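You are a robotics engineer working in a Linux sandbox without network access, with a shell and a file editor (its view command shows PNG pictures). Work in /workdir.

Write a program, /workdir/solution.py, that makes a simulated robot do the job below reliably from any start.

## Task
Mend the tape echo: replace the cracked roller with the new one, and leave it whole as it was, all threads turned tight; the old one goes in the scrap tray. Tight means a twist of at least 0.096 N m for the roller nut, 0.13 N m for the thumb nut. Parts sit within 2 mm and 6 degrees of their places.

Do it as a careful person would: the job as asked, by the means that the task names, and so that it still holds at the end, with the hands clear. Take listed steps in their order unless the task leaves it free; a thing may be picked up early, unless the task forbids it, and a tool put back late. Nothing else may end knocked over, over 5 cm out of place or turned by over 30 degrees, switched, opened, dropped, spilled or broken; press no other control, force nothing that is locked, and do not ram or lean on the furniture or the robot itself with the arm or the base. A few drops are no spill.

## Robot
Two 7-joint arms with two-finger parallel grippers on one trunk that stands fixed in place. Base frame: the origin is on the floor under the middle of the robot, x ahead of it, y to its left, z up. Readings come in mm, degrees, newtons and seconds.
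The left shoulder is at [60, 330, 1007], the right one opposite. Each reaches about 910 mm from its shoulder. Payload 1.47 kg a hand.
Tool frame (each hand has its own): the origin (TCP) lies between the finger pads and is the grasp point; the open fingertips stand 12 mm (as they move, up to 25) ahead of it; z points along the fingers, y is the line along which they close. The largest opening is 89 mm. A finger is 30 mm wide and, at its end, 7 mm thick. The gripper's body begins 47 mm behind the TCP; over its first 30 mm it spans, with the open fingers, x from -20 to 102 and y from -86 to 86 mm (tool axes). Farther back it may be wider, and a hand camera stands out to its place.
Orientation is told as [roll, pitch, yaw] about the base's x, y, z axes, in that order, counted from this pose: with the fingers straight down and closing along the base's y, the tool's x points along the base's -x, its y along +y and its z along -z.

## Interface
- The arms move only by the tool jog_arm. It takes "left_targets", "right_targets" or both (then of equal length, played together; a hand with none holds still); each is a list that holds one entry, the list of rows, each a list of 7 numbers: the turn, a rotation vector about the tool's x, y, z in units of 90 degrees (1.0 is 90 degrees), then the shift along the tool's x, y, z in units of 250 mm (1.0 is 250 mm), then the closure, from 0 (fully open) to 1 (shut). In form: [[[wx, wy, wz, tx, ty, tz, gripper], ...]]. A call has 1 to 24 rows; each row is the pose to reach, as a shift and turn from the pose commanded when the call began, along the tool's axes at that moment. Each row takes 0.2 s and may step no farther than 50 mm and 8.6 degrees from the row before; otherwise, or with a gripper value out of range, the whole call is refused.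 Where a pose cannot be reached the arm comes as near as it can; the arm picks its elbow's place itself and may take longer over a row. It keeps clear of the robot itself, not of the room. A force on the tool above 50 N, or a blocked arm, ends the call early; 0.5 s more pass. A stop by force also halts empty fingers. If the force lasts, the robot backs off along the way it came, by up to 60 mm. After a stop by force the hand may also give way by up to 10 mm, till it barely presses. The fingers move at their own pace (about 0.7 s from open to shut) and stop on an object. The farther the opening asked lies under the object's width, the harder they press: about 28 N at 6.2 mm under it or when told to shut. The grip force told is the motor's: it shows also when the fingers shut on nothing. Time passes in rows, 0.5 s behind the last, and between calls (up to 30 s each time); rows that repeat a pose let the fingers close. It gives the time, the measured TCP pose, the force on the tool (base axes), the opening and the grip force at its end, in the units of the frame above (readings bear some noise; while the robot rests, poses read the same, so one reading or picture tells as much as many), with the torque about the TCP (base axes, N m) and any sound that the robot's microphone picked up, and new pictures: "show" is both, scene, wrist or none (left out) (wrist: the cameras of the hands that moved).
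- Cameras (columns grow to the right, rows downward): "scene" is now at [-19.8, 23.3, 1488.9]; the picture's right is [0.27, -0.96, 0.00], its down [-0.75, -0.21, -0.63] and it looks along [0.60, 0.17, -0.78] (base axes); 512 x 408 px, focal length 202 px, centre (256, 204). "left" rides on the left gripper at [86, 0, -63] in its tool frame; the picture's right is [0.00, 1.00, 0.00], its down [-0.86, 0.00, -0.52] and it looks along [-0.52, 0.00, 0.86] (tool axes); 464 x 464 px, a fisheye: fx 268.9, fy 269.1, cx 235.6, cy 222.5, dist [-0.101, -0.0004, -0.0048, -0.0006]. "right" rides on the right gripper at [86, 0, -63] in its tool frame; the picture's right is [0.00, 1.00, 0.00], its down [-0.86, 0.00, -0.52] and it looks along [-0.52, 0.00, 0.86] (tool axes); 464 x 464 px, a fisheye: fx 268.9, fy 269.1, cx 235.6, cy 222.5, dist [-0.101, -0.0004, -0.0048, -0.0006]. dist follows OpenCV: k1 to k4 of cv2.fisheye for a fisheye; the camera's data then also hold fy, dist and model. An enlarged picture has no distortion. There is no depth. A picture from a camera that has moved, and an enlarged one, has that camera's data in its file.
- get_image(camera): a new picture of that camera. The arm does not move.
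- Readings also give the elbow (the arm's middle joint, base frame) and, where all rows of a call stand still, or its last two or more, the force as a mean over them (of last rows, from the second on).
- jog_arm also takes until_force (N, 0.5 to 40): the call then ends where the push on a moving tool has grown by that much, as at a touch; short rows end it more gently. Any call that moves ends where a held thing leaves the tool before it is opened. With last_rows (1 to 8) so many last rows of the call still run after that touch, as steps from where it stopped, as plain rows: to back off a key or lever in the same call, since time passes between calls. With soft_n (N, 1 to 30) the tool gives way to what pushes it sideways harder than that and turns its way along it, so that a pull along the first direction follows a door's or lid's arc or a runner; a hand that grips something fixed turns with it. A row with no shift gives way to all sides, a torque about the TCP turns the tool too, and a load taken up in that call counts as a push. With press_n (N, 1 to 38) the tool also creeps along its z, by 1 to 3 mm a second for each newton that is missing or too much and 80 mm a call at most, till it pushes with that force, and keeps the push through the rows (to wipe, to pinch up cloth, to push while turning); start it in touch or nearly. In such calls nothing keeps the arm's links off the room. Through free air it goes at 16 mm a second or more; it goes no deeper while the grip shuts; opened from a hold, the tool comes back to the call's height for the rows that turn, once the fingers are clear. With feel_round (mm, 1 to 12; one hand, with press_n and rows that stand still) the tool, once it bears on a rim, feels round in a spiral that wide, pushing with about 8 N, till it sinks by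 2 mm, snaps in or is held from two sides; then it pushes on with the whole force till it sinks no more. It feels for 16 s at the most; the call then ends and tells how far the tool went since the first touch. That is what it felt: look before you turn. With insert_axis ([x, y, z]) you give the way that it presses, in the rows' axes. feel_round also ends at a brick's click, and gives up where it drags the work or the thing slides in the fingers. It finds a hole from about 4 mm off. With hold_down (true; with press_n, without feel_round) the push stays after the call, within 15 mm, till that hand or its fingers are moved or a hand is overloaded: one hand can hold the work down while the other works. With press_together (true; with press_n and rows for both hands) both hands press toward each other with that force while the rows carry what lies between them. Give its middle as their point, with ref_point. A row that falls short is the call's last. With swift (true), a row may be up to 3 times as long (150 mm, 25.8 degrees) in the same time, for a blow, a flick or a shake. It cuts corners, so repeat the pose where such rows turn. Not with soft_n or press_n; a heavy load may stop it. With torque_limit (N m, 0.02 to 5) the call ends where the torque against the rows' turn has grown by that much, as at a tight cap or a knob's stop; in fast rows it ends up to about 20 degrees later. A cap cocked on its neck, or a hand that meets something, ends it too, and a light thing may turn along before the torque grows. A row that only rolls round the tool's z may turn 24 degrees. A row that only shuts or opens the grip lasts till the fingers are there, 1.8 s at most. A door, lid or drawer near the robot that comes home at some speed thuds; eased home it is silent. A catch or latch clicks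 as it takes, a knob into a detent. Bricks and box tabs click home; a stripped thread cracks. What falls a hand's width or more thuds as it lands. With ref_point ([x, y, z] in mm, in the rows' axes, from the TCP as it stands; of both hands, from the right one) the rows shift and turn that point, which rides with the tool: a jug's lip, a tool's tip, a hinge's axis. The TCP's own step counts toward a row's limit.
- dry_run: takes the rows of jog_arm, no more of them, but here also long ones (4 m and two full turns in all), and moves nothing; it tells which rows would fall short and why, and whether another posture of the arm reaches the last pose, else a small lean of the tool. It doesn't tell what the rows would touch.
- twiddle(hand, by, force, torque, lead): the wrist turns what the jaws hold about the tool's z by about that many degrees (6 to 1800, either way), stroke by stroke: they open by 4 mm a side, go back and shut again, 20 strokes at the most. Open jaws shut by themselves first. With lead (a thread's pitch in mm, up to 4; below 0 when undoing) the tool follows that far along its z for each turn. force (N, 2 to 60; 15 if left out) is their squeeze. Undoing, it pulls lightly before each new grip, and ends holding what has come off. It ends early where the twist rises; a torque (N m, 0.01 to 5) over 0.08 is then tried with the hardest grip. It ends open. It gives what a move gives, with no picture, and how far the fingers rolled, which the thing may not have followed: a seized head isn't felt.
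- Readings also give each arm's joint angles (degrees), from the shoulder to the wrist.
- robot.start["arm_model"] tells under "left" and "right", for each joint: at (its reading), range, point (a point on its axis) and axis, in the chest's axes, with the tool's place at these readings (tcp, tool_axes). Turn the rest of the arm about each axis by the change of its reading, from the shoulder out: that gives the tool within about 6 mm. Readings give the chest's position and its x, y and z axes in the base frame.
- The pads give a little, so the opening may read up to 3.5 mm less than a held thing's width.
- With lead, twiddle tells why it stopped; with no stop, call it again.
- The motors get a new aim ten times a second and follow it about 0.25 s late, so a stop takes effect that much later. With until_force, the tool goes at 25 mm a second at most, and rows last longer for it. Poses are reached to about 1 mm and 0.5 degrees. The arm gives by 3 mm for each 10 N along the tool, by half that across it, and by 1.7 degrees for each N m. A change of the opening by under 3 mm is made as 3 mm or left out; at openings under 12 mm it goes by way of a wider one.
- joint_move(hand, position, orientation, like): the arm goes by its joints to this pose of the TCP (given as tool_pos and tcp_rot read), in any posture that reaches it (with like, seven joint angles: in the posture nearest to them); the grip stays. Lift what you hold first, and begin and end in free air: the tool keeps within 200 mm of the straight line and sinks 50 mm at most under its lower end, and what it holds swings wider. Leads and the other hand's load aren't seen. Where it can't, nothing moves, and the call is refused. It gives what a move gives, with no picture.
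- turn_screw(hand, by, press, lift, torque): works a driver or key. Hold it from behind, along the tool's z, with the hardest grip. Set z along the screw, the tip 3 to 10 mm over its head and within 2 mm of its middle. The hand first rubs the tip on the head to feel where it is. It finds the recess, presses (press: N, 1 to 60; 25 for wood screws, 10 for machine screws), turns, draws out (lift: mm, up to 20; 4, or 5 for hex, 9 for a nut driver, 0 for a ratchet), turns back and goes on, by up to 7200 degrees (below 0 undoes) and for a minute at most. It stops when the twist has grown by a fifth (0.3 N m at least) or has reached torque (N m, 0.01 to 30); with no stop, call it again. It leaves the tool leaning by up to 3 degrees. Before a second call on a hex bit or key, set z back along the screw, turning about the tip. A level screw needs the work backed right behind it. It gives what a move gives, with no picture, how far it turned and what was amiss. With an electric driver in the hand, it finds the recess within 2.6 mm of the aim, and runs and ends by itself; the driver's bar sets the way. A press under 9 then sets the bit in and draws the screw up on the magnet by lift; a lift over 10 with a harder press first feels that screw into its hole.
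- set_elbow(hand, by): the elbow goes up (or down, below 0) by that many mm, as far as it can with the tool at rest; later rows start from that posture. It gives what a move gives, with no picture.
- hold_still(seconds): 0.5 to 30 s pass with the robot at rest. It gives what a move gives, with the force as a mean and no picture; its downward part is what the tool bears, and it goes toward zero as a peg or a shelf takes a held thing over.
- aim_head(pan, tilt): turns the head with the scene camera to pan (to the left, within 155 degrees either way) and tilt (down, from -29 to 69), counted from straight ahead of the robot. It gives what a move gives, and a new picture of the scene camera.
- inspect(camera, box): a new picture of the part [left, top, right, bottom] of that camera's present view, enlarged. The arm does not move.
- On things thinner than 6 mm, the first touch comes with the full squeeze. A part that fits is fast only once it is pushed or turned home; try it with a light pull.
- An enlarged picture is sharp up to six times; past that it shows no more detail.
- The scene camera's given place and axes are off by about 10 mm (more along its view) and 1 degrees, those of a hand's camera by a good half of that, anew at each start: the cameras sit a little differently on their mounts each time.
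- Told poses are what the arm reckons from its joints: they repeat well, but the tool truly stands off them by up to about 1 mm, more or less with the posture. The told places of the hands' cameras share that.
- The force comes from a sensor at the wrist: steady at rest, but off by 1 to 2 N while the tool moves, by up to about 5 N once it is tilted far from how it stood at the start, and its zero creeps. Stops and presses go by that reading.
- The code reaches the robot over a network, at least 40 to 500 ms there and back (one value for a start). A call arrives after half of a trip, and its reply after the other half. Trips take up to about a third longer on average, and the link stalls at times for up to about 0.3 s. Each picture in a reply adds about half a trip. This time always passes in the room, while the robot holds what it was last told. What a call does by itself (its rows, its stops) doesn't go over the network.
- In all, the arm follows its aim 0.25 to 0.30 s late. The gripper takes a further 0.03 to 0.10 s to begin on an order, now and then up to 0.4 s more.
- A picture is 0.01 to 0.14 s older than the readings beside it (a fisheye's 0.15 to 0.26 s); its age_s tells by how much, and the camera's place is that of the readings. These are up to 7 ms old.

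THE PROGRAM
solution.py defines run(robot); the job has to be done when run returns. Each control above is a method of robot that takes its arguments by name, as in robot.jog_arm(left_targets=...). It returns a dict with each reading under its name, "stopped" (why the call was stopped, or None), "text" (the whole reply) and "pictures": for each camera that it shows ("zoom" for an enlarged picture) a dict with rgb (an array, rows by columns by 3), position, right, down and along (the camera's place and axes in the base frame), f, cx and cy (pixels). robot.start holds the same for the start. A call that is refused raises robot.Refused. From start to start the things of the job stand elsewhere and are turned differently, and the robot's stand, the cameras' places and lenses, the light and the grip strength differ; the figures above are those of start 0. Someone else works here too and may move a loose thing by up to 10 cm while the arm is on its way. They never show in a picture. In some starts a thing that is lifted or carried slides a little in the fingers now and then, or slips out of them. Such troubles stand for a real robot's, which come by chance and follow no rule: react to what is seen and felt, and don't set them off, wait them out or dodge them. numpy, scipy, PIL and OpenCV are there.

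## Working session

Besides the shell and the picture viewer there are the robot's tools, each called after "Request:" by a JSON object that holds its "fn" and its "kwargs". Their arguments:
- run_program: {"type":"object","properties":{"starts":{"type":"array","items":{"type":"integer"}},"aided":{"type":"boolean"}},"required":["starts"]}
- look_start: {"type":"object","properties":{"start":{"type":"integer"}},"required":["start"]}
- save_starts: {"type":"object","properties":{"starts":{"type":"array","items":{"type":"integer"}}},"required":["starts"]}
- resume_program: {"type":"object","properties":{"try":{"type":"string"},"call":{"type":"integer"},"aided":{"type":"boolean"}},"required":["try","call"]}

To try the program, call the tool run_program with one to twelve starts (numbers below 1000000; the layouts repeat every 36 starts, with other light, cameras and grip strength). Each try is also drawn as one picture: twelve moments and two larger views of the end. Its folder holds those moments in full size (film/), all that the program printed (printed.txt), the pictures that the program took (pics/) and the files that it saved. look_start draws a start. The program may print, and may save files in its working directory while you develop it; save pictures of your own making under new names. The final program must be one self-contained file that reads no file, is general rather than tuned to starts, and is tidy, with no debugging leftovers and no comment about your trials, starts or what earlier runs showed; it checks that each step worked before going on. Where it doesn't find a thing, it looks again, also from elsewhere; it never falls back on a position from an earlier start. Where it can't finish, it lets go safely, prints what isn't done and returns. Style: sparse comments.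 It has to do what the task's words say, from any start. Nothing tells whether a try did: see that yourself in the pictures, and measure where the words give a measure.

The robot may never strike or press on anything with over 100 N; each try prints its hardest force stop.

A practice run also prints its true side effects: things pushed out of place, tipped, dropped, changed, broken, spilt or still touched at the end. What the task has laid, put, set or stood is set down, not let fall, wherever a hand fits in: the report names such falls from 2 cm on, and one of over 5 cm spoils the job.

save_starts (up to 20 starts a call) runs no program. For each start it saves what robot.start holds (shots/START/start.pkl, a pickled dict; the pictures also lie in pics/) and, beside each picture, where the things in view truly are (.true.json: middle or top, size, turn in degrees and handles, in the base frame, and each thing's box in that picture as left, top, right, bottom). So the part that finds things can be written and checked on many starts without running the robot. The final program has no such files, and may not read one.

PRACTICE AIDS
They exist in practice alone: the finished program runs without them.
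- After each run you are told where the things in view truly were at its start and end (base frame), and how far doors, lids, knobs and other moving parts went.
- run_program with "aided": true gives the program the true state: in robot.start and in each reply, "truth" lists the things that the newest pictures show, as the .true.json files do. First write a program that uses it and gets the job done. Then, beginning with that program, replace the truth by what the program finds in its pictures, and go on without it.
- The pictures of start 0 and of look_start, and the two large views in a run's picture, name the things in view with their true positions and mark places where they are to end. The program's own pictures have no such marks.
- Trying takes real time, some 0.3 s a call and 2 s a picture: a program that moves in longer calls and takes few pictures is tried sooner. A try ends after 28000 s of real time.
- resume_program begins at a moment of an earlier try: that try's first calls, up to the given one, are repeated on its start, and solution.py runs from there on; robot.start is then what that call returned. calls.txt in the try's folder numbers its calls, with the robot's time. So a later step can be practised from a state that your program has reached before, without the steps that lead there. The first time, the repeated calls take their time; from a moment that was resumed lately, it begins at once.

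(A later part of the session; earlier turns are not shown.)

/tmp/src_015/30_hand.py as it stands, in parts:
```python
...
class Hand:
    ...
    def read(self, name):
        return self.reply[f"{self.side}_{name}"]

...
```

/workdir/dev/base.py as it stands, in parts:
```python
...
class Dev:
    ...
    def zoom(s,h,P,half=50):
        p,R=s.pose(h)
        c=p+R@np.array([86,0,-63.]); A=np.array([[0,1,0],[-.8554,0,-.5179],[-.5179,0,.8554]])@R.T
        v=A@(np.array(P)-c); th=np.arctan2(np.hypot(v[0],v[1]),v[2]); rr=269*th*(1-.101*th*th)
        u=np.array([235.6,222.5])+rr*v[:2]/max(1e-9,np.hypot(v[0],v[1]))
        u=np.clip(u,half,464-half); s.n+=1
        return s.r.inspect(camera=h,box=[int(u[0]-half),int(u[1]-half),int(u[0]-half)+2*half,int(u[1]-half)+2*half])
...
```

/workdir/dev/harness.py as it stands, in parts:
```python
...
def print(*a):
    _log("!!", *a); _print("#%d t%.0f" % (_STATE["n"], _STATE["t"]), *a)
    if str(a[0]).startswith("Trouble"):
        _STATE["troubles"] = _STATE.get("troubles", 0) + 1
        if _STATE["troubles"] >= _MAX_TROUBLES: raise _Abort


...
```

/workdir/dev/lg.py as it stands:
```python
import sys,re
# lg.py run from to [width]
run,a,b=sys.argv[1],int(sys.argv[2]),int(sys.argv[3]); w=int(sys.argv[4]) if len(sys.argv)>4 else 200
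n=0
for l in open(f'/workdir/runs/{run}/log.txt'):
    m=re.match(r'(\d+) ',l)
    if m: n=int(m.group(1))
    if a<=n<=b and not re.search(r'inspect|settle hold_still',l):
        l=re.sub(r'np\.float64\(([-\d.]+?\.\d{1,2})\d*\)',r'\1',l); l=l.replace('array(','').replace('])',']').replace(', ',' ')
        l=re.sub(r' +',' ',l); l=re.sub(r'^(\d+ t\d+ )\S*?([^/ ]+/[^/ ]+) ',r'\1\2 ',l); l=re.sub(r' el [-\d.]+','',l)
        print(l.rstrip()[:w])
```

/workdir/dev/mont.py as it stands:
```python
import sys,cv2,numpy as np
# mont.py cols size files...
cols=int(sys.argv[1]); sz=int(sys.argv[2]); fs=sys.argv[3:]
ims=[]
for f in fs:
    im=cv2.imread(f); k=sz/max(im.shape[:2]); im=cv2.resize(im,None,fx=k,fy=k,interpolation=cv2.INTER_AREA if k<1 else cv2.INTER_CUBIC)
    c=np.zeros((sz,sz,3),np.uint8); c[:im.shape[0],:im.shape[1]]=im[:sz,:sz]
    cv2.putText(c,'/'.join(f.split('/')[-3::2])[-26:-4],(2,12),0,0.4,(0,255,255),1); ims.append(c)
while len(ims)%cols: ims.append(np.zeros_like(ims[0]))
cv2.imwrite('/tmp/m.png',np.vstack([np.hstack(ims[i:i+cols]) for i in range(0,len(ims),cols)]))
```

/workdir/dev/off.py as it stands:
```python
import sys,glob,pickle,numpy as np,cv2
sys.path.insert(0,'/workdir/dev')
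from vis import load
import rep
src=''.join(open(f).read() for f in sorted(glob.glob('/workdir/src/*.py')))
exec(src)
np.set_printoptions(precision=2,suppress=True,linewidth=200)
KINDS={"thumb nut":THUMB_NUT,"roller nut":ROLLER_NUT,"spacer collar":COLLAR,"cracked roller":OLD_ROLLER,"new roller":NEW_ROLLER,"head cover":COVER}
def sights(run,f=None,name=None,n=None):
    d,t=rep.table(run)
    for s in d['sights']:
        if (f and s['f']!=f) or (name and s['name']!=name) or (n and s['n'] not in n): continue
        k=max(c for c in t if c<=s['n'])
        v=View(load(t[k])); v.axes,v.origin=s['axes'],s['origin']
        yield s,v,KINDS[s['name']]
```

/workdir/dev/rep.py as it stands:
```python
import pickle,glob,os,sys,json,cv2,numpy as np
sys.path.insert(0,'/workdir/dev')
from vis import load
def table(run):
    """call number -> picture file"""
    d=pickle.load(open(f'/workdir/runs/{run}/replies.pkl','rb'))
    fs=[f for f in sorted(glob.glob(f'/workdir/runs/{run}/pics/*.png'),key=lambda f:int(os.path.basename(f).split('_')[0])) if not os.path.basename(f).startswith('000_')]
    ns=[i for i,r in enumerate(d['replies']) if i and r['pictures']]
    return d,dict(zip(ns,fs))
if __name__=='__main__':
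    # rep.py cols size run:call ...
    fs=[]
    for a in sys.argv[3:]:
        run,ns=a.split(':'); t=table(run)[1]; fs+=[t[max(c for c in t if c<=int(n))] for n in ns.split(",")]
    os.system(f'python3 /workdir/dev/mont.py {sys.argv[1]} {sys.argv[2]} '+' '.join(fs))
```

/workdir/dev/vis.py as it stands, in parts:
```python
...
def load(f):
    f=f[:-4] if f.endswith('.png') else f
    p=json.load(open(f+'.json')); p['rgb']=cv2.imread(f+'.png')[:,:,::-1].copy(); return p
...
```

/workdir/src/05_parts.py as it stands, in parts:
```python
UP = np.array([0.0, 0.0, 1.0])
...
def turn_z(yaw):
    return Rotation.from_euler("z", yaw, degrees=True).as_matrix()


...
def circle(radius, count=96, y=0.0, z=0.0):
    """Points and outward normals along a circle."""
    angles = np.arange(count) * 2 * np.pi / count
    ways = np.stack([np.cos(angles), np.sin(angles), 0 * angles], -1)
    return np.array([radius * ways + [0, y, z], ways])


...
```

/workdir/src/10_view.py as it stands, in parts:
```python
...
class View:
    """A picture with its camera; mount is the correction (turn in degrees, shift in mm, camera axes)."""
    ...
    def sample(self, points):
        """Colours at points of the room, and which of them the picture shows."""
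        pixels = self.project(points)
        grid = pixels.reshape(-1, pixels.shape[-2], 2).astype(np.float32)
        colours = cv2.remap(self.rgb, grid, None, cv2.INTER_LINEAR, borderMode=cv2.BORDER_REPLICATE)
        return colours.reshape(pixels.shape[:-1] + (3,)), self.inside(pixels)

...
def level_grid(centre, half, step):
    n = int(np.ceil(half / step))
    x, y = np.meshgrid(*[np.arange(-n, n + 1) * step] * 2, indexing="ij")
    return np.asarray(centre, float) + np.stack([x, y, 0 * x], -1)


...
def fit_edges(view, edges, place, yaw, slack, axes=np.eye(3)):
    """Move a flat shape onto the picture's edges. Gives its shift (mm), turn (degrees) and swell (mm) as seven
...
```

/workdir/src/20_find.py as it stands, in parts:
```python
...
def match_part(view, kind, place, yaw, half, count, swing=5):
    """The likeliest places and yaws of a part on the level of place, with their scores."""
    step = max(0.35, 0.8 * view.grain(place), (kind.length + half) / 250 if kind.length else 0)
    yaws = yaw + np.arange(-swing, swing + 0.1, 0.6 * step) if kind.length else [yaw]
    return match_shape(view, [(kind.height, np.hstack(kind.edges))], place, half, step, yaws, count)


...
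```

```bash
cd /workdir; python3 dev/lg.py 016_start38 150 172 230; grep -h "== map_table\|== free_spot" runs/016_start38/log.txt | cut -c1-250
```

```text
 sight head cover [640.3 -19.5 824.39] -> ([-0.34 -0.47 0. ] 0.03) scores [0.8 0.36 0.29] swell 0.09 share 0.72 | true ([640.0 -20.0 831.0] 0 -90.0)
151 t628 hover/go r p [640.1 -19.9 883.3] [0.0 -0.2 -90.3] F [-0.7 -0.5 -0.5] Mz 0.01 op 64.8 0.0 j7 -53.5
 sight head cover [639.96 -19.98 824.39] -> ([0.13 0.14 0. ] 0.0) scores [0.83 -2.0 -2.0] swell -0.01 share 0.76 | true ([640.0 -20.0 831.0] 0 -90.0)
154 t631 grasp/go r p [639.6 -20.2 867.7] [0.1 -0.1 -90.3] F [-0.8 -0.6 -0.3] Mz 0.0 op 64.8 0.0 j7 -53.2
155 t633 grasp/go r {'until_force': 8} p [640.6 -20.4 849.1] [0.0 -0.1 -90.3] F [-0.8 -0.5 -0.5] Mz 0.02 op 64.8 0.1 j7 -53.0
156 t635 grasp/fingers r p [640.6 -20.1 849.6] [0.0 -0.1 -89.9] F [-1.0 -0.6 2.9] Mz -0.03 op 56.1 27.6 j7 -53.4
 sight head cover [640.09 -19.83 824.39] -> ([ 0.71 -0.22 0. ] 0.05) scores [0.7 -2.0 -2.0] swell 0.27 share 0.65 | true ([640.0 -20.0 832.0] 0 -90.0)
 find_lie head cover [640.8 -20.06 824.39] -> [ 0.04 0.16 -0.58 0. -0.09 0.01] scores [0.47] swell 0.04 share 0.59 | true ([640.0 -20.0 832.0] 0 -90.0)
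 == note_grip ['' 'head cover'] None ([ 0.08 0.3 25.21],)
159 t640 lift_off/go r {'until_force': 15} p [639.7 -20.1 876.9] [0.0 -0.1 -89.9] F [-0.8 -0.6 -2.0] Mz 0.0 op 56.1 27.4 j7 -53.8
160 t642 rise/go r p [639.8 -19.2 891.1] [0.0 -0.1 -89.9] F [-0.8 -0.5 -1.8] Mz 0.0 op 56.1 27.8 j7 -54.0
!! Trouble: there is no room to lay the head cover down.
161 t643 recover/go r p [640.1 -19.5 891.3] [0.0 -0.1 -89.9] F [-0.8 -0.5 -1.9] Mz 0.0 op 56.1 27.7 j7 -54.0
162 t645 approach/fingers r p [640.1 -19.4 891.4] [0.0 -0.1 -89.9] F [-0.8 -0.5 -0.7] Mz 0.01 op 65.7 0.1 j7 -54.0
!! Trouble: the head cover has slipped out of the fingers.
163 t647 recover/go r p [640.1 -19.4 891.3] [0.0 -0.1 -89.9] F [-0.9 -0.5 -0.6] Mz 0.0 op 65.7 0.1 j7 -54.0
164 t648 search/fingers r p [640.1 -19.4 891.3] [0.0 -0.1 -89.9] F [-0.7 -0.4 -0.7] Mz 0.0 op 69.8 0.1 j7 -54.0
165 t649 over/go r p [639.9 -20.7 896.0] [0.0 -0.1 -89.9] F [-0.5 -0.4 -0.3] Mz 0.01 op 69.8 0.1 j7 -54.2
 find_rise head cover [640.09 -19.83 824.39] -> -0.52 scores [0.35] swell 0.01 share 0.75 | true ([640.0 -19.0 831.0] 0 -90.0)
 == search ['head cover'] None
168 t653 approach/fingers r p [640.0 -20.7 896.2] [0.0 0.4 -89.9] F [-0.8 -0.6 -0.7] Mz 0.0 op 64.5 0.0 j7 -54.4
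169 t656 over/go r p [639.6 -19.9 895.6] [-0.1 0.3 -140.3] F [-0.9 -0.6 -0.7] Mz 0.01 op 64.5 0.0 j7 -7.0
 sight head cover [640.09 -19.83 823.87] -> ([ 0.16 -0.06 0. ] 0.48) scores [0.65 0.56 -2.0] swell 0.04 share 0.50 | true ([640.0 -19.0 831.0] 0 -90.0)
172 t660 over/go r p [640.3 -19.5 896.4] [0.1 0.1 -89.7] F [-0.7 -0.5 -0.5] Mz 0.01 op 64.5 0.2 j7 -54.4
   == map_table ['new roller'] None (array([640.3 , -19.5 , 740.39]), np.float64(-0.36097180528343653), array([655.3 , 262.5 , 744.39]), 0.0, array([ 612.74, -217.86,  740.39]), False)
   == free_spot ['', 'left thumb nut', ''] (array([545.3 , 185.5 , 740.39]), np.float64(-0.36097180528343653)) 
   == free_spot ['', 'right thumb nut', ''] (array([ 545.3 , -284.5 ,  740.39]), np.float64(40.360971805283434)) 
```

```bash
cd /workdir; cat > /tmp/b.py <<'EOF'
import pickle,zlib,glob,numpy as np,cv2,sys
ims=[]
for r in sorted(glob.glob('runs/016*')):
    s=pickle.loads(zlib.decompress(open(sorted(glob.glob(r+'/state_02*'))[0],'rb').read()))
    b=s['job']['bare']; im=cv2.cvtColor((b*255).astype(np.uint8),cv2.COLOR_GRAY2BGR)
    for p in s['parts']:
        i,j=((p['place']-s['grid'])[:2]/5+104).astype(int); cv2.circle(im,(j,i),2,(0,0,255),-1)
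    im=cv2.resize(im[50:170][::-1,::-1],None,fx=2,fy=2,interpolation=cv2.INTER_NEAREST)
    cv2.putText(im,r[9:],(2,14),0,0.5,(0,200,0),2); ims.append(im)
cv2.imwrite('/tmp/m.png',np.vstack([np.hstack(ims[i:i+3]) for i in range(0,12,3)]))
EOF
python3 /tmp/b.py
```

```text
(no output)
```

View /tmp/m.png

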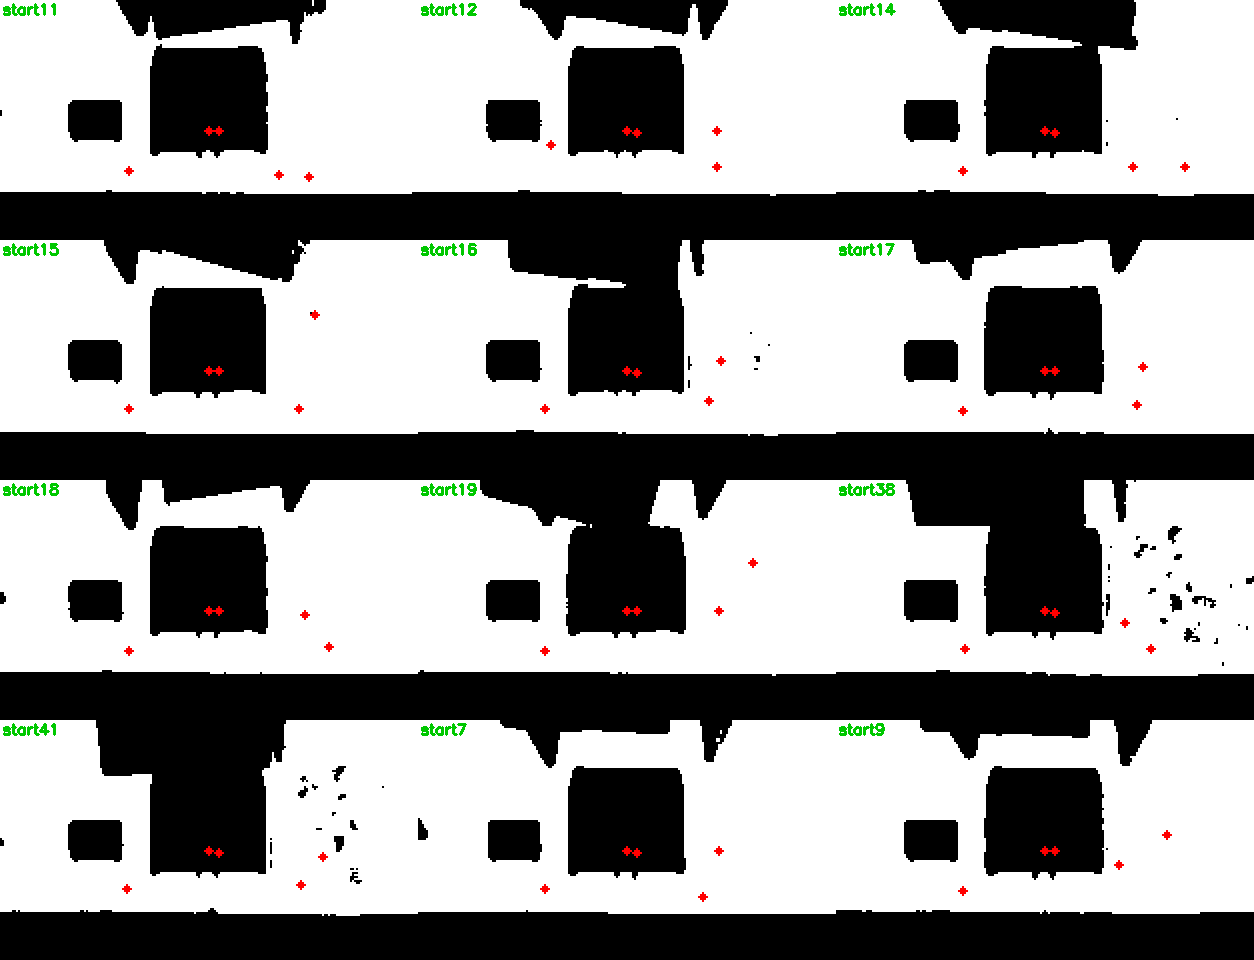

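```bash
cd /workdir; grep -n "map_table.*get_image" runs/016_start38/log.txt runs/016_start41/log.txt; a=$(grep "map_table.*get_image" runs/016_start38/log.txt | cut -d' ' -f1 | paste -sd,); b=$(grep "map_table.*get_image" runs/016_start41/log.txt | cut -d' ' -f1| paste -sd,); python3 dev/rep.py 2 464 016_start38:$a 016_start41:$b
```

```text
runs/016_start38/log.txt:101:78 prepare/map_table/survey get_image left
runs/016_start38/log.txt:106:83 prepare/map_table/survey get_image right
runs/016_start41/log.txt:101:78 prepare/map_table/survey get_image left
runs/016_start41/log.txt:106:83 prepare/map_table/survey get_image right
```

View /tmp/m.png

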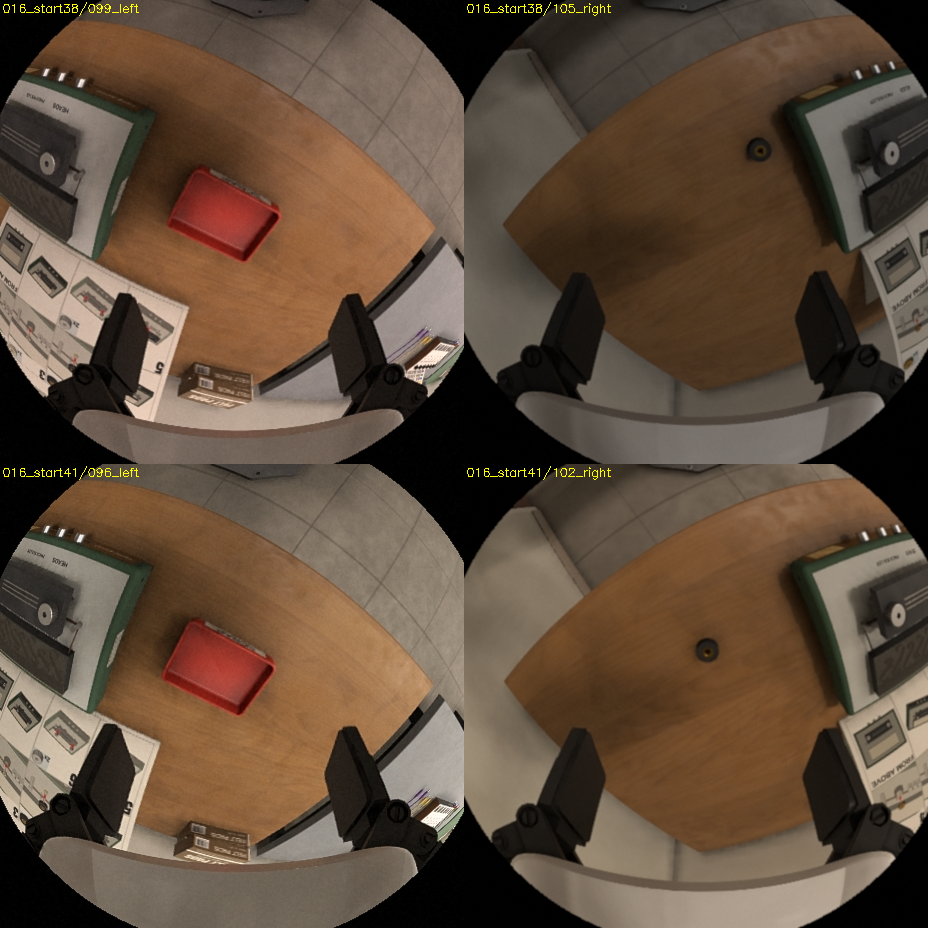

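```bash
cd /workdir; python3 dev/lg.py 016_start9 192 203 220 | grep -v "^[0-9]* t[0-9]* \(over\|rise\)/go"; echo ...; python3 dev/lg.py 016_start9 345 352 220| grep -v "^[0-9]* t[0-9]* \(over\|rise\)/go";  echo ...; python3 dev/lg.py 016_start9 352 410 220| grep "sight\|!!"; echo ...; python3 dev/lg.py 016_start9 445 458 220
```

```text
192 t800 release/fingers r p [680.1 -239.8 771.1] [0.4 -0.2 110.3] F [-0.4 -0.2 -0.1] Mz -0.01 op 30.0 0.1 j7 74.8
193 t801 release/go r p [680.0 -240.4 806.1] [0.0 -0.1 110.3] F [-0.3 0.0 -0.4] Mz -0.01 op 30.0 0.0 j7 74.9
 sight roller nut [ 680.99 -239.78 739.69] -> None scores [0.99 0.4 0.25] swell 0.16 share 0.26 | true ([681.0 -240.0 745.0] 0 2.0)
!! Trouble: the roller nut is not where it was laid.
197 t805 search/fingers r p [680.2 -240.4 893.0] [0.0 -0.1 110.3] F [-0.4 -0.2 -0.3] Mz -0.01 op 88.8 0.2 j7 75.4
 sight roller nut [ 681.58 -240.37 739.69] -> ([-0.33 -0.07 0. ] 0.03) scores [0.91 -2.0 -2.0] swell 0.02 share 0.93 | true ([681.0 -240.0 745.0] 0 2.0)
 == search ['roller nut'] None
 == take_off ['roller nut'] None
203 t815 approach/fingers r p [679.9 -239.4 966.7] [0.0 -0.1 -29.9] F [-0.3 0.0 -0.4] Mz -0.01 op 25.6 0.1 j7 -132.6
...
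 sight roller nut [ 681.25 -240.43 739.69] -> ([-0. 0.29 0. ] 0.03) scores [0.98 0.46 0.24] swell 0.01 share 0.98 | true ([681.0 -240.0 745.0] 0 2.0)
348 t1007 hover/go r p [681.3 -239.9 801.3] [0.0 -0.1 109.9] F [-0.3 -0.1 -0.1] Mz 0.0 op 30.0 0.1 j7 67.6
 sight roller nut [ 681.25 -240.15 739.69] -> None scores [0.99 0.39 -2.0] swell 0.11 share 0.20 | true ([681.0 -240.0 745.0] 0 2.0)
!! Trouble: the roller nut is no longer where it was.
352 t1011 search/fingers r p [680.6 -239.6 893.0] [-0.1 -0.1 110.0] F [-0.3 -0.1 -0.3] Mz 0.0 op 88.8 0.1 j7 69.6
...
 sight roller nut [ 681.25 -240.74 739.69] -> ([-0.05 0.13 0. ] 0.03) scores [0.9 0.22 -2.0] swell 0.03 share 0.96 | true ([681.0 -240.0 745.0] 0 2.0)
 sight roller nut [ 681.2 -240.6 739.69] -> None scores [0.98 0.45 0.26] swell 0.18 share 0.31 | true ([681.0 -240.0 745.0] 0 2.0)
 sight roller nut [ 681.2 -240.6 739.69] -> ([0.07 0.1 0. ] 0.03) scores [0.9 -2.0 -2.0] swell 0.03 share 0.93 | true ([681.0 -240.0 745.0] 0 2.0)
!! Trouble: the roller nut has been found in another place.
 sight roller nut [ 681.27 -240.51 739.69] -> ([-0.32 0.56 0. ] 0.03) scores [0.98 0.28 0.09] swell 0.02 share 0.98 | true ([681.0 -240.0 745.0] 0 2.0)
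 sight roller nut [ 680.95 -239.95 739.69] -> None scores [0.99 -2.0 -2.0] swell 0.13 share 0.26 | true ([681.0 -240.0 745.0] 0 2.0)
!! Trouble: the roller nut is no longer where it was.
 sight roller nut [ 681.54 -240.54 739.69] -> ([-0.13 0.15 0. ] 0.03) scores [0.92 -2.0 -2.0] swell 0.03 share 0.95 | true ([681.0 -240.0 745.0] 0 2.0)
 sight roller nut [ 681.42 -240.39 739.69] -> None scores [0.98 0.46 0.23] swell 0.12 share 0.27 | true ([681.0 -240.0 745.0] 0 2.0)
 sight roller nut [ 681.42 -240.39 739.69] -> ([-0.25 -0.21 0. ] 0.03) scores [0.91 0.24 -2.0] swell 0.03 share 0.93 | true ([681.0 -240.0 745.0] 0 2.0)
!! Trouble: the roller nut has been found in another place.
 sight roller nut [ 681.16 -240.6 739.69] -> None scores [0.98 0.43 0.25] swell 0.13 share 0.31 | true ([681.0 -240.0 745.0] 0 2.0)
 sight roller nut [ 681.16 -240. 739.69] -> ([-0.22 -0.34 0. ] 0.03) scores [0.92 0.22 -2.0] swell 0.02 share 0.96 | true ([681.0 -240.0 745.0] 0 2.0)
!! Trouble: the roller nut has been found in another place.
...
 sight roller nut [639.95 -44.77 827.19] -> ([-0.1 0.13 0. ] 0.03) scores [0.74 0.19 0.18] swell 0.05 share 0.94 | true ([640.0 -45.0 832.0] 0 -38.0)
446 t1161 grasp/go r p [640.0 -44.8 867.7] [0.0 -0.1 -179.9] F [-0.8 -0.2 0.4] Mz 0.01 op 30.4 0.0 j7 21.2
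447 t1162 grasp/go r {'until_force': 8} p [639.7 -44.6 853.8] [0.1 -0.1 -179.9] F [-0.6 -0.2 -0.2] Mz 0.01 op 30.4 0.0 j7 21.1
448 t1164 grasp/fingers r p [639.9 -44.9 853.9] [0.1 -0.1 -180.0] F [-0.3 -1.0 0.1] Mz 0.01 op 20.0 28.0 j7 21.1
449 t1224 tighten/twiddle r {'by': 1800 'force': 20 'lead': 1.0 'torque': 0.15} p [640.0 -45.0 851.3] [1.0 -0.2 30.0] F [-0.4 0.0 -0.1] Mz 0.01 op 31.2 0.0 j7 164.8
 > fingers rolled: 1050.0
 > strokes: 7
450 t1289 tighten/twiddle r {'by': 1800 'force': 20 'lead': 1.0 'torque': 0.15} p [640.2 -45.3 848.3] [-0.4 -1.0 138.5] F [-0.5 0.0 0.0] Mz 0.02 op 30.8 0.1 j7 65.2
 > fingers rolled: 848.0
 > strokes: 7
 > stopped: the twist at the wrist rose to the torque asked for
451 t1291 tighten/go r p [640.2 -44.9 913.9] [0.1 0.0 138.6] F [-0.6 -0.1 -0.2] Mz 0.02 op 30.8 0.1 j7 66.1
 find_rise roller nut [639.66 -44.79 821.69] -> None scores [0.17] swell 0.04 share 0.80 | true ([640.0 -45.0 827.0] 0 -139.0)
!! Trouble: the roller nut is not on its seat.
454 t1293 search/fingers r p [640.2 -45.0 913.5] [0.1 0.0 138.6] F [-0.7 -0.3 0.0] Mz 0.02 op 69.6 0.1 j7 66.1
455 t1295 over/go r p [639.4 -44.3 920.0] [-0.2 0.0 -179.9] F [-0.6 -0.1 -0.3] Mz 0.02 op 69.6 0.0 j7 27.0
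 find_rise roller nut [639.66 -44.79 821.69] -> -0.29 scores [0.14] swell 0.05 share 0.89 | true ([640.0 -45.0 827.0] 0 -139.0)
 == search ['roller nut'] None
458 t1298 approach/fingers r p [639.3 -44.6 920.0] [-0.2 0.0 180.0] F [-0.5 -0.2 -0.3] Mz 0.02 op 29.6 0.0 j7 27.2
```

```bash
cd /workdir; python3 dev/lg.py 016_start16 168 182 220; echo ...;  python3 dev/lg.py 016_start17 5 40 200 | grep -v "go [lr] p\|fingers";echo ...; python3 dev/lg.py 016_start15 474 500 200
```

```text
168 t632 set_down/go l p [582.0 523.8 793.8] [0.2 0.2 89.9] F [0.3 0.4 -0.8] Mz -0.02 op 56.0 27.0 j7 -112.3
169 t634 set_down/go l {'until_force': 5} p [581.3 523.9 769.1] [0.3 0.3 89.9] F [0.2 0.1 -1.1] Mz -0.01 op 56.0 28.0 j7 -112.5
170 t636 set_down/go l {'until_force': 3} p [581.2 523.9 765.3] [0.4 0.2 89.9] F [0.6 0.3 -1.1] Mz -0.01 op 56.0 28.0 j7 -112.5
 > stopped in row 5 (left hand): touch
171 t637 release/fingers l p [581.4 523.9 765.5] [0.3 0.3 89.9] F [0.6 0.3 0.0] Mz -0.01 op 65.5 0.0 j7 -112.5
172 t638 release/go l p [581.5 523.8 800.1] [0.1 0.1 89.9] F [0.5 0.3 -0.1] Mz -0.01 op 65.5 0.0 j7 -112.2
 sight head cover [580.8 524.16 739.99] -> None scores [0.76 0.59 -2.0] swell -0.44 share 0.38 | true ([581.0 524.0 747.0] 0 -90.0)
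!! Trouble: the head cover is not where it was laid.
175 t642 rise/go l p [581.1 524.4 890.9] [0.1 0.2 89.9] F [0.4 0.1 -0.4] Mz -0.02 op 65.5 0.1 j7 -111.6
176 t643 search/fingers l p [581.3 524.5 891.1] [0.1 0.2 89.9] F [0.5 0.1 0.0] Mz -0.02 op 88.5 0.1 j7 -111.6
177 t645 over/go l p [610.9 449.6 965.1] [0.2 0.1 29.6] F [0.3 0.6 -0.2] Mz -0.01 op 88.5 0.0 j7 -160.8
 sight head cover [579.26 524.16 739.99] -> ([ 2.02 -0.35 0. ] -0.12) scores [0.92 -2.0 -2.0] swell 0.01 share 0.73 | true ([581.0 524.0 747.0] 0 -90.0)
 == search ['head cover'] None
 == take_off ['head cover'] None
181 t650 approach/fingers l p [611.3 449.7 965.2] [0.2 0.2 29.8] F [0.4 0.5 0.1] Mz -0.02 op 30.5 0.0 j7 -160.7
182 t655 over/go l p [640.7 4.6 894.7] [0.0 0.0 -179.8] F [0.4 -0.4 0.2] Mz -0.01 op 30.5 0.1 j7 28.8
...
5 prepare/find_echo/survey get_image right
 == find_echo [] None ([624.8 -67.2 748.1] 0.0)
 sight thumb nut [ 623.4 -141.07 855.71] -> ([ 0.18 -0.08 0. ] 0.0) scores [0.91 -2.0 -2.0] swell -0.16 share 0.91 | true ([640.0 -145.0 845.0] 0 -90.0)
11 t30 calibrate/go r {'until_force': 2.5} p [623.6 -141.1 892.5] [0.0 -0.1 -29.8] F [-0.1 -0.1 0.2] Mz 0.0 op 7.6 0.1 j7 -128.1
12 t34 calibrate/go r {'until_force': 2.5} p [623.8 -140.7 876.0] [0.0 -0.1 -29.8] F [-0.5 -0.3 0.5] Mz 0.0 op 7.6 0.0 j7 -127.9
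 > stopped in row 13 (right hand): touch
 sight thumb nut [ 624.88 -140.69 854.56] -> ([-0.06 -0.07 0. ] -0.0) scores [0.87 -2.0 -2.0] swell -0.20 share 0.88 | true ([640.0 -145.0 845.0] 0 -90.0)
 sight thumb nut [ 622.11 -139.12 853.18] -> ([ 0.34 -0.26 0. ] 0.0) scores [0.9 -2.0 -2.0] swell -0.19 share 0.91 | true ([640.0 -145.0 845.0] 0 -90.0)
 sight thumb nut [ 625.05 -143.8 855.51] -> ([ 0.01 -0.21 0. ] 0.0) scores [0.96 -2.0 -2.0] swell -0.15 share 0.95 | true ([640.0 -145.0 845.0] 0 -90.0)
 sight thumb nut [ 628.45 -141.27 851.4 ] -> ([ 0.04 -0.48 0. ] 0.0) scores [0.83 -2.0 -2.0] swell -0.03 share 0.73 | true ([640.0 -145.0 845.0] 0 -90.0)
 sight thumb nut [ 643.07 -133.3 851.51] -> ([-0.05 -0.22 0. ] 0.0) scores [0.88 -2.0 -2.0] swell -0.06 share 0.83 | true ([640.0 -145.0 845.0] 0 -90.0)
 sight thumb nut [ 653.66 -149.76 854.65] -> ([-0.24 0.17 0. ] 0.0) scores [0.86 -2.0 -2.0] swell -0.18 share 0.83 | true ([640.0 -145.0 845.0] 0 -90.0)
 sight thumb nut [ 650.41 -147.75 853.12] -> ([ 0.12 -0.15 0. ] 0.0) scores [0.97 -2.0 -2.0] swell -0.07 share 0.98 | true ([640.0 -145.0 845.0] 0 -90.0)
 sight thumb nut [ 651.49 -147.92 848.43] -> ([-0.32 0.45 0. ] -0.0) scores [0.83 -2.0 -2.0] swell 0.02 share 0.80 | true ([640.0 -145.0 845.0] 0 -90.0)
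...
474 t1294 grasp/go l {'until_force': 8} p [643.1 55.5 854.0] [0.0 0.3 -179.9] F [-0.9 -0.5 0.6] Mz 0.0 op 28.7 0.1 j7 26.1
475 t1295 grasp/fingers l p [643.1 55.7 854.4] [-0.1 0.3 -179.9] F [-1.2 0.0 1.5] Mz 0.0 op 20.6 27.7 j7 26.1
476 f/put_on/_probe hold_still
477 t1298 _probe/go l p [642.7 55.0 855.9] [-0.1 0.2 -178.9] F [-0.6 -0.6 1.7] Mz -0.01 op 0.0 21.7 j7 27.1
 > stopped in row 3 (left hand): the held thing left the tool; the commanded pose is now the measured one
!! Trouble: the left hand did not get where it should (stopped in row 3 (left hand): the held thing left the tool; the commanded pose is now the measured one).
478 t1300 recover/fingers l p [642.7 54.9 856.6] [-0.1 0.2 -178.9] F [-1.3 -1.4 2.3] Mz 0.01 op 7.7 0.0 j7 27.1
479 t1300 rise/go l p [643.2 55.3 893.1] [0.1 0.0 -178.9] F [-1.0 -0.6 0.7] Mz 0.0 op 8.0 0.1 j7 26.9
480 t1302 approach/fingers l p [643.1 55.3 892.8] [0.1 0.0 -178.9] F [-1.1 -0.6 0.7] Mz 0.0 op 30.1 0.0 j7 26.9
481 t1303 over/go l p [643.9 55.9 895.5] [0.0 0.0 155.1] F [-0.9 -0.5 0.7] Mz 0.0 op 30.1 0.1 j7 2.5
 sight roller nut [643.37 55.86 826.99] -> ([-0.52 -1.7 0. ] 0.02) scores [0.89 0.36 0.34] swell -0.10 share 0.92 | true ([640.0 55.0 827.0] 0 18.0)
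484 t1306 over/go l p [642.9 54.3 894.9] [0.0 0.0 179.9] F [-0.9 -0.5 0.6] Mz -0.01 op 30.1 0.2 j7 25.9
485 t1307 hover/go l p [643.0 54.4 894.8] [0.0 0.0 179.8] F [-1.0 -0.5 0.5] Mz 0.0 op 30.1 0.0 j7 25.7
 sight roller nut [642.85 54.16 826.99] -> ([0.62 1.74 0. ] 0.02) scores [0.77 0.22 -2.0] swell -0.11 share 0.88 | true ([640.0 55.0 827.0] 0 18.0)
488 t1309 grasp/go l p [644.0 55.8 867.5] [0.0 0.1 179.7] F [-1.0 -0.2 1.0] Mz 0.01 op 30.1 0.1 j7 25.6
489 t1310 grasp/go l {'until_force': 8} p [643.5 55.7 854.2] [0.0 0.0 179.7] F [-1.0 -0.4 0.8] Mz -0.01 op 30.1 0.1 j7 25.6
490 t1312 grasp/fingers l p [643.7 55.8 855.8] [0.0 0.0 179.7] F [-1.5 0.0 3.7] Mz -0.01 op 0.0 22.0 j7 25.6
491 t1313 grasp/fingers l p [643.6 55.8 853.9] [0.0 0.0 179.7] F [-1.0 -0.4 0.6] Mz -0.01 op 30.1 0.1 j7 25.6
!! Trouble: the fingers have missed the roller nut.
492 t1314 rise/go l p [643.7 56.1 893.2] [0.0 0.0 179.7] F [-1.1 -0.5 0.6] Mz -0.01 op 30.1 0.1 j7 25.6
493 t1316 search/fingers l p [643.9 55.9 892.3] [0.0 0.0 179.7] F [-1.1 -0.5 0.6] Mz -0.01 op 70.0 0.0 j7 25.6
494 t1317 over/go l p [639.5 55.5 895.7] [0.0 0.1 179.7] F [-1.0 -0.5 0.7] Mz -0.01 op 70.0 0.2 j7 25.8
 find_rise roller nut [639.36 55.9 821.59] -> 0.03 scores [0.18] swell 0.04 share 0.91 | true ([640.0 55.0 827.0] 0 18.0)
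 == search ['roller nut'] None
497 t1319 approach/fingers l p [639.3 56.4 895.8] [0.1 0.0 180.0] F [-1.0 -0.4 0.7] Mz -0.01 op 30.1 0.0 j7 25.9
498 t1321 over/go l p [639.5 55.2 896.3] [0.0 0.1 130.0] F [-0.8 -0.6 1.1] Mz 0.0 op 30.1 0.0 j7 -20.8
 sight roller nut [639.36 55.9 821.62] -> ([-0.15 -0.2 0. ] 0.02) scores [0.89 0.23 0.11] swell 0.03 share 0.92 | true ([640.0 55.0 827.0] 0 18.0)
```

```bash
cd /workdir; cat > /tmp/b.py <<'EOF'
exec(open('/workdir/dev/off.py').read())
for s,v,k in list(sights('016_start9','sight','roller nut',[195,347,350]))+list(sights('016_start16','sight','head cover',[174])):
    for sc,f,y in match_part(v,k,s['place'],s['yaw'],s['a'][0],2):
        top=f+k.height*UP
        ch,sh=fit_edges(v,k.edges[0],top,y,(3, 3, 1, 0.3, 0.01, 2, 0.5) if k.length else (3,3,.01,.01,.01,.01,.5),turn_z(y))
        print(s['n'],'%.2f'%sc,f-s['place'],'%.1f'%y,ch,'%.2f'%sh,np.median(v.sample(top+circle(k.face,24)[0])[0],0))
EOF
python3 /tmp/b.py; python3 dev/rep.py 4 360 016_start9:195,347,453 016_start16:174
```

```text
195 0.99 [ 0.   -0.35  0.  ] 0.0 [ 0.04  0.05  0.    0.   -0.   -0.    0.02] 0.99 [212.69 213.39 185.14]
195 0.40 [ 1.4 -7.   0. ] 0.0 [ 0.2   0.24  0.   -0.   -0.    0.    0.29] 0.25 [68.   43.05  8.42]
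347 0.98 [0.   0.35 0.  ] 0.0 [-0.   -0.06 -0.   -0.   -0.   -0.    0.01] 0.98 [230.31 230.97 216.85]
347 0.46 [ 2.45 -6.3   0.  ] 0.0 [ 0.03  0.41  0.    0.    0.   -0.    0.09] 0.30 [68.3  41.4   5.39]
350 0.99 [-0.35  0.35  0.  ] 0.0 [ 0.17 -0.16 -0.    0.   -0.    0.    0.03] 0.99 [211.64 211.67 174.12]
350 0.39 [ 2.1  -5.95  0.  ] 0.0 [-0.01 -0.1   0.    0.   -0.   -0.    0.11] 0.28 [72.05 42.76  9.49]
174 0.76 [0. 0. 0.] -0.1 [ 0.39 -0.03 -0.42  0.09 -0.    0.03  0.5 ] 0.69 [80.84 79.92 77.47]
174 0.59 [0.   8.17 0.  ] -0.1 [ 0.39  0.09 -0.47  0.35 -0.    0.01  0.58] 0.64 [86.22 84.8  83.35]
```

View /tmp/m.png

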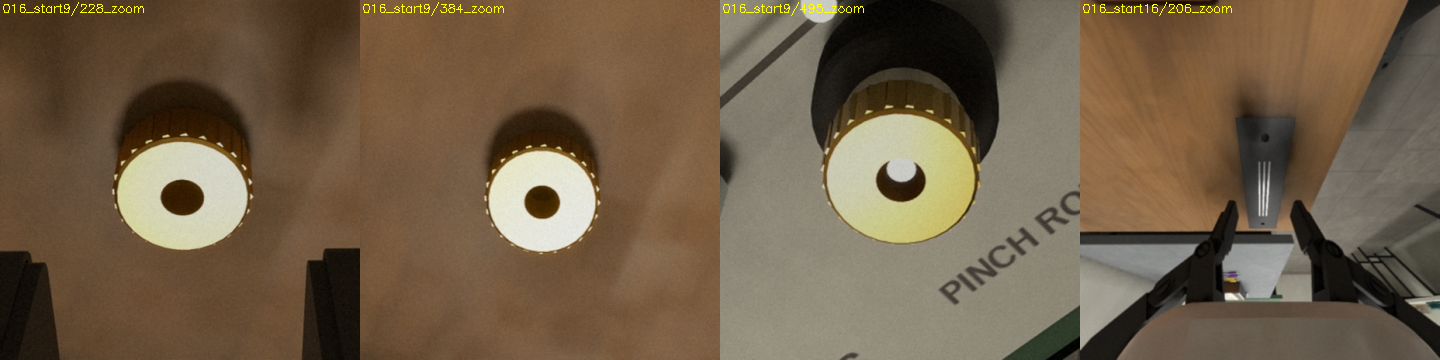

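```bash
cd /workdir; cat > /tmp/b.py <<'EOF'
import glob,json,numpy as np
from PIL import Image
seen={}
for f in sorted(glob.glob('runs/016_start16/pics/*zoom.json')):
    d=json.load(open(f)); seen[round(d['f'],-1)]=(f,Image.open(f.replace('.json','.png')).size)
for k in sorted(seen)[:14]: print(k,seen[k])
print(d)
EOF
python3 /tmp/b.py; grep -n inspect runs/016_start16/calls.txt | sed -n '24,34p' | cut -c1-150; grep -h "^174" runs/016_start16/calls.txt
```

```text
110.0 ('runs/016_start16/pics/462_zoom.json', (464, 464))
140.0 ('runs/016_start16/pics/184_zoom.json', (464, 464))
160.0 ('runs/016_start16/pics/211_zoom.json', (464, 464))
190.0 ('runs/016_start16/pics/187_zoom.json', (464, 464))
200.0 ('runs/016_start16/pics/444_zoom.json', (464, 464))
350.0 ('runs/016_start16/pics/441_zoom.json', (464, 464))
470.0 ('runs/016_start16/pics/086_zoom.json', (464, 464))
480.0 ('runs/016_start16/pics/043_zoom.json', (464, 464))
600.0 ('runs/016_start16/pics/212_zoom.json', (464, 464))
690.0 ('runs/016_start16/pics/355_zoom.json', (464, 464))
720.0 ('runs/016_start16/pics/040_zoom.json', (464, 464))
730.0 ('runs/016_start16/pics/079_zoom.json', (464, 464))
740.0 ('runs/016_start16/pics/083_zoom.json', (464, 464))
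790.0 ('runs/016_start16/pics/075_zoom.json', (464, 464))
{'position': [669.1, 24.4, 964.5], 'right': [-0.9355, -0.3531, -0.0054], 'down': [-0.3046, 0.7991, 0.5184], 'along': [-0.1787, 0.4866, -0.8552], 'f': 1179.1, 'cx': 169.2, 'cy': 56.0, 'age_s': 0.219}
127:127 398.6 s inspect
146:146 593.6 s inspect
153:153 609.0 s inspect
156:156 612.5 s inspect
161:161 619.1 s inspect
167:167 629.9 s inspect
174:174 639.8 s inspect
179:179 646.7 s inspect
180:180 648.3 s inspect
184:184 656.3 s inspect
187:187 658.9 s inspect
174 639.8 s inspect
```

```bash
cd /workdir; cat > /tmp/b.py <<'EOF'
exec(open('/workdir/dev/off.py').read())
import zlib,re
out=[]
for r in sorted(glob.glob('/workdir/runs/01[56]*')):
    run=r.split('/')[-1]; d,t=rep.table(run)
    st=pickle.loads(zlib.decompress(open(sorted(glob.glob(r+'/state_00*'))[0],'rb').read())); o=st['job']['origin']
    roller=st['parts'][-1]['place']
    for l in open(r+'/log.txt'):
        m=re.match(r'(\d+) .*map_table/survey get_image (\w+)',l)
        if not m: continue
        v=View(load(t[int(m.group(1))]),st['hands'][m.group(2)=='right']['mount']); sg=1 if m.group(2)=='left' else -1
        g=level_grid(o,620,5); c,sh=v.sample(g); x,y,_=np.moveaxis(g-o,-1,0)
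        table=sh&(x>-150)&(x<90)&(sg*y>180)&(sg*y<580)&~((abs(x-15)<75)&(abs(y-280)<90))&(np.linalg.norm(g-roller,axis=-1)>30)
        floor=sh&(x<-175)&(x>-300)&(abs(y)<500)
        gap=np.hypot(np.maximum(np.maximum(-60-x,x-150),0),np.maximum(abs(y)-150,0))
        samp=sh&(gap>15)&(gap<80)
        h=np.log(cv2.blur(c,(3,3))+6); h-=h.mean(-1,keepdims=True)
        m0=np.median(h[samp],0); al=h@m0/(m0@m0); pe=np.linalg.norm(h-al[...,None]*m0,axis=-1)
        print(run[4:],sg,'|m| %.2f'%np.linalg.norm(m0),'table along',np.percentile(al[table],[0.1,2,98,99.9]),'perp',np.percentile(pe[table],[98,99.9]),'floor along',np.percentile(al[floor],[50,90,99]),'perp',np.percentile(pe[floor],[1,50]))
EOF
python3 /tmp/b.py
```

```text
start0 -1 |m| 0.48 table along [0.41 0.75 1.36 1.39] perp [0.03 0.03] floor along [0.41 0.49 0.55] perp [0. 0.]
start0 1 |m| 0.48 table along [0.21 0.45 1.09 1.15] perp [0.01 0.02] floor along [0.16 0.19 0.2 ] perp [0.01 0.02]
start1 1 |m| 0.52 table along [0.22 0.41 1.06 1.09] perp [0.01 0.02] floor along [0.23 0.25 0.26] perp [0.01 0.02]
start1 -1 |m| 0.44 table along [0.27 0.42 1.38 1.4 ] perp [0.02 0.02] floor along [0.35 0.41 0.44] perp [0.   0.01]
start10 1 |m| 0.45 table along [0.65 0.74 1.11 1.18] perp [0.01 0.02] floor along [0.12 0.14 0.16] perp [0.02 0.03]
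start10 -1 |m| 0.38 table along [0.21 0.47 1.47 1.49] perp [0.02 0.03] floor along [0.28 0.33 0.4 ] perp [0.   0.01]
start13 -1 |m| 0.46 table along [0.28 0.63 1.29 1.32] perp [0.02 0.02] floor along [0.31 0.35 0.39] perp [0. 0.]
start13 1 |m| 0.49 table along [0.18 0.42 1.07 1.12] perp [0.02 0.02] floor along [0.17 0.19 0.2 ] perp [0. 0.]
start2 1 |m| 0.49 table along [0.61 0.65 1.08 1.16] perp [0.01 0.02] floor along [0.16 0.19 0.21] perp [0.   0.01]
start2 -1 |m| 0.30 table along [0.18 1.2  1.62 1.65] perp [0.02 0.02] floor along [0.14 0.3  0.36] perp [0.01 0.02]
start3 1 |m| 0.57 table along [0.35 0.47 1.08 1.14] perp [0.02 0.02] floor along [0.29 0.3  0.32] perp [0.01 0.02]
start3 -1 |m| 0.43 table along [0.44 1.12 1.38 1.41] perp [0.02 0.02] floor along [0.33 0.41 0.45] perp [0.01 0.02]
start4 -1 |m| 0.48 table along [0.35 0.73 1.37 1.4 ] perp [0.03 0.03] floor along [0.38 0.46 0.52] perp [0.   0.01]
start4 1 |m| 0.54 table along [0.27 0.45 1.07 1.12] perp [0.02 0.02] floor along [0.23 0.25 0.26] perp [0.   0.01]
start5 1 |m| 0.53 table along [0.27 0.39 1.09 1.13] perp [0.02 0.02] floor along [0.24 0.27 0.28] perp [0. 0.]
start5 -1 |m| 0.41 table along [0.29 0.61 1.45 1.48] perp [0.03 0.03] floor along [0.36 0.44 0.49] perp [0.   0.01]
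start6 1 |m| 0.57 table along [0.34 0.65 1.06 1.13] perp [0.02 0.03] floor along [0.28 0.3  0.31] perp [0.01 0.01]
start6 -1 |m| 0.40 table along [0.21 0.51 1.42 1.44] perp [0.03 0.03] floor along [0.3  0.37 0.42] perp [0. 0.]
start8 -1 |m| 0.35 table along [0.15 0.36 1.53 1.55] perp [0.02 0.02] floor along [0.24 0.29 0.36] perp [0.   0.01]
start8 1 |m| 0.53 table along [0.26 0.53 1.08 1.16] perp [0.02 0.03] floor along [0.24 0.26 0.27] perp [0. 0.]
start11 -1 |m| 0.44 table along [0.29 0.48 1.38 1.42] perp [0.03 0.03] floor along [0.33 0.4  0.47] perp [0.   0.01]
start11 1 |m| 0.53 table along [0.28 0.44 1.07 1.11] perp [0.02 0.03] floor along [0.23 0.25 0.26] perp [0.   0.01]
start12 1 |m| 0.56 table along [0.31 0.48 1.07 1.12] perp [0.02 0.03] floor along [0.28 0.3  0.31] perp [0. 0.]
start12 -1 |m| 0.40 table along [0.21 0.43 1.4  1.42] perp [0.02 0.02] floor along [0.27 0.35 0.39] perp [0. 0.]
start14 -1 |m| 0.28 table along [0.04 1.14 1.66 1.7 ] perp [0.03 0.04] floor along [0.06 0.2  0.27] perp [0.   0.01]
start14 1 |m| 0.41 table along [0.06 0.59 1.11 1.18] perp [0.02 0.02] floor along [0.01 0.04 0.06] perp [0. 0.]
start15 -1 |m| 0.34 table along [0.12 0.38 1.5  1.53] perp [0.02 0.03] floor along [0.16 0.29 0.36] perp [0.01 0.02]
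start15 1 |m| 0.45 table along [0.1  0.41 1.11 1.16] perp [0.02 0.04] floor along [0.11 0.14 0.16] perp [0.02 0.03]
start16 -1 |m| 0.40 table along [0.32 0.53 1.47 1.49] perp [0.03 0.03] floor along [0.33 0.43 0.52] perp [0.   0.01]
start16 1 |m| 0.50 table along [0.64 0.75 1.1  1.18] perp [0.02 0.02] floor along [0.19 0.22 0.25] perp [0.   0.01]
start17 1 |m| 0.52 table along [0.21 0.39 1.07 1.13] perp [0.02 0.02] floor along [0.19 0.2  0.22] perp [0.   0.01]
start17 -1 |m| 0.45 table along [0.56 1.06 1.31 1.33] perp [0.02 0.02] floor along [0.31 0.38 0.41] perp [0.   0.01]
start18 1 |m| 0.56 table along [0.33 0.48 1.07 1.13] perp [0.02 0.03] floor along [0.28 0.3  0.31] perp [0. 0.]
start18 -1 |m| 0.43 table along [0.33 1.06 1.36 1.38] perp [0.02 0.03] floor along [0.3  0.35 0.4 ] perp [0.   0.01]
start19 1 |m| 0.54 table along [0.25 0.42 1.06 1.12] perp [0.02 0.03] floor along [0.24 0.28 0.29] perp [0.   0.01]
start19 -1 |m| 0.43 table along [0.25 0.44 1.38 1.4 ] perp [0.02 0.03] floor along [0.31 0.38 0.41] perp [0. 0.]
start38 1 |m| 0.57 table along [0.44 0.79 1.09 1.16] perp [0.03 0.04] floor along [0.3  0.33 0.35] perp [0.01 0.02]
start38 -1 |m| 0.40 table along [0.31 0.57 1.5  1.52] perp [0.04 0.04] floor along [0.32 0.44 0.49] perp [0. 0.]
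start41 1 |m| 0.57 table along [0.32 0.44 1.07 1.13] perp [0.02 0.03] floor along [0.29 0.32 0.32] perp [0. 0.]
start41 -1 |m| 0.48 table along [0.4  0.59 1.41 1.44] perp [0.03 0.04] floor along [0.45 0.53 0.56] perp [0.   0.01]
start7 1 |m| 0.54 table along [0.26 0.36 1.07 1.1 ] perp [0.01 0.03] floor along [0.24 0.27 0.28] perp [0.01 0.02]
start7 -1 |m| 0.52 table along [0.43 0.96 1.34 1.36] perp [0.02 0.02] floor along [0.44 0.51 0.54] perp [0.   0.01]
start9 1 |m| 0.63 table along [0.52 0.69 1.06 1.11] perp [0.02 0.03] floor along [0.35 0.37 0.38] perp [0. 0.]
start9 -1 |m| 0.52 table along [0.34 0.97 1.28 1.3 ] perp [0.02 0.03] floor along [0.38 0.47 0.51] perp [0.   0.02]
```

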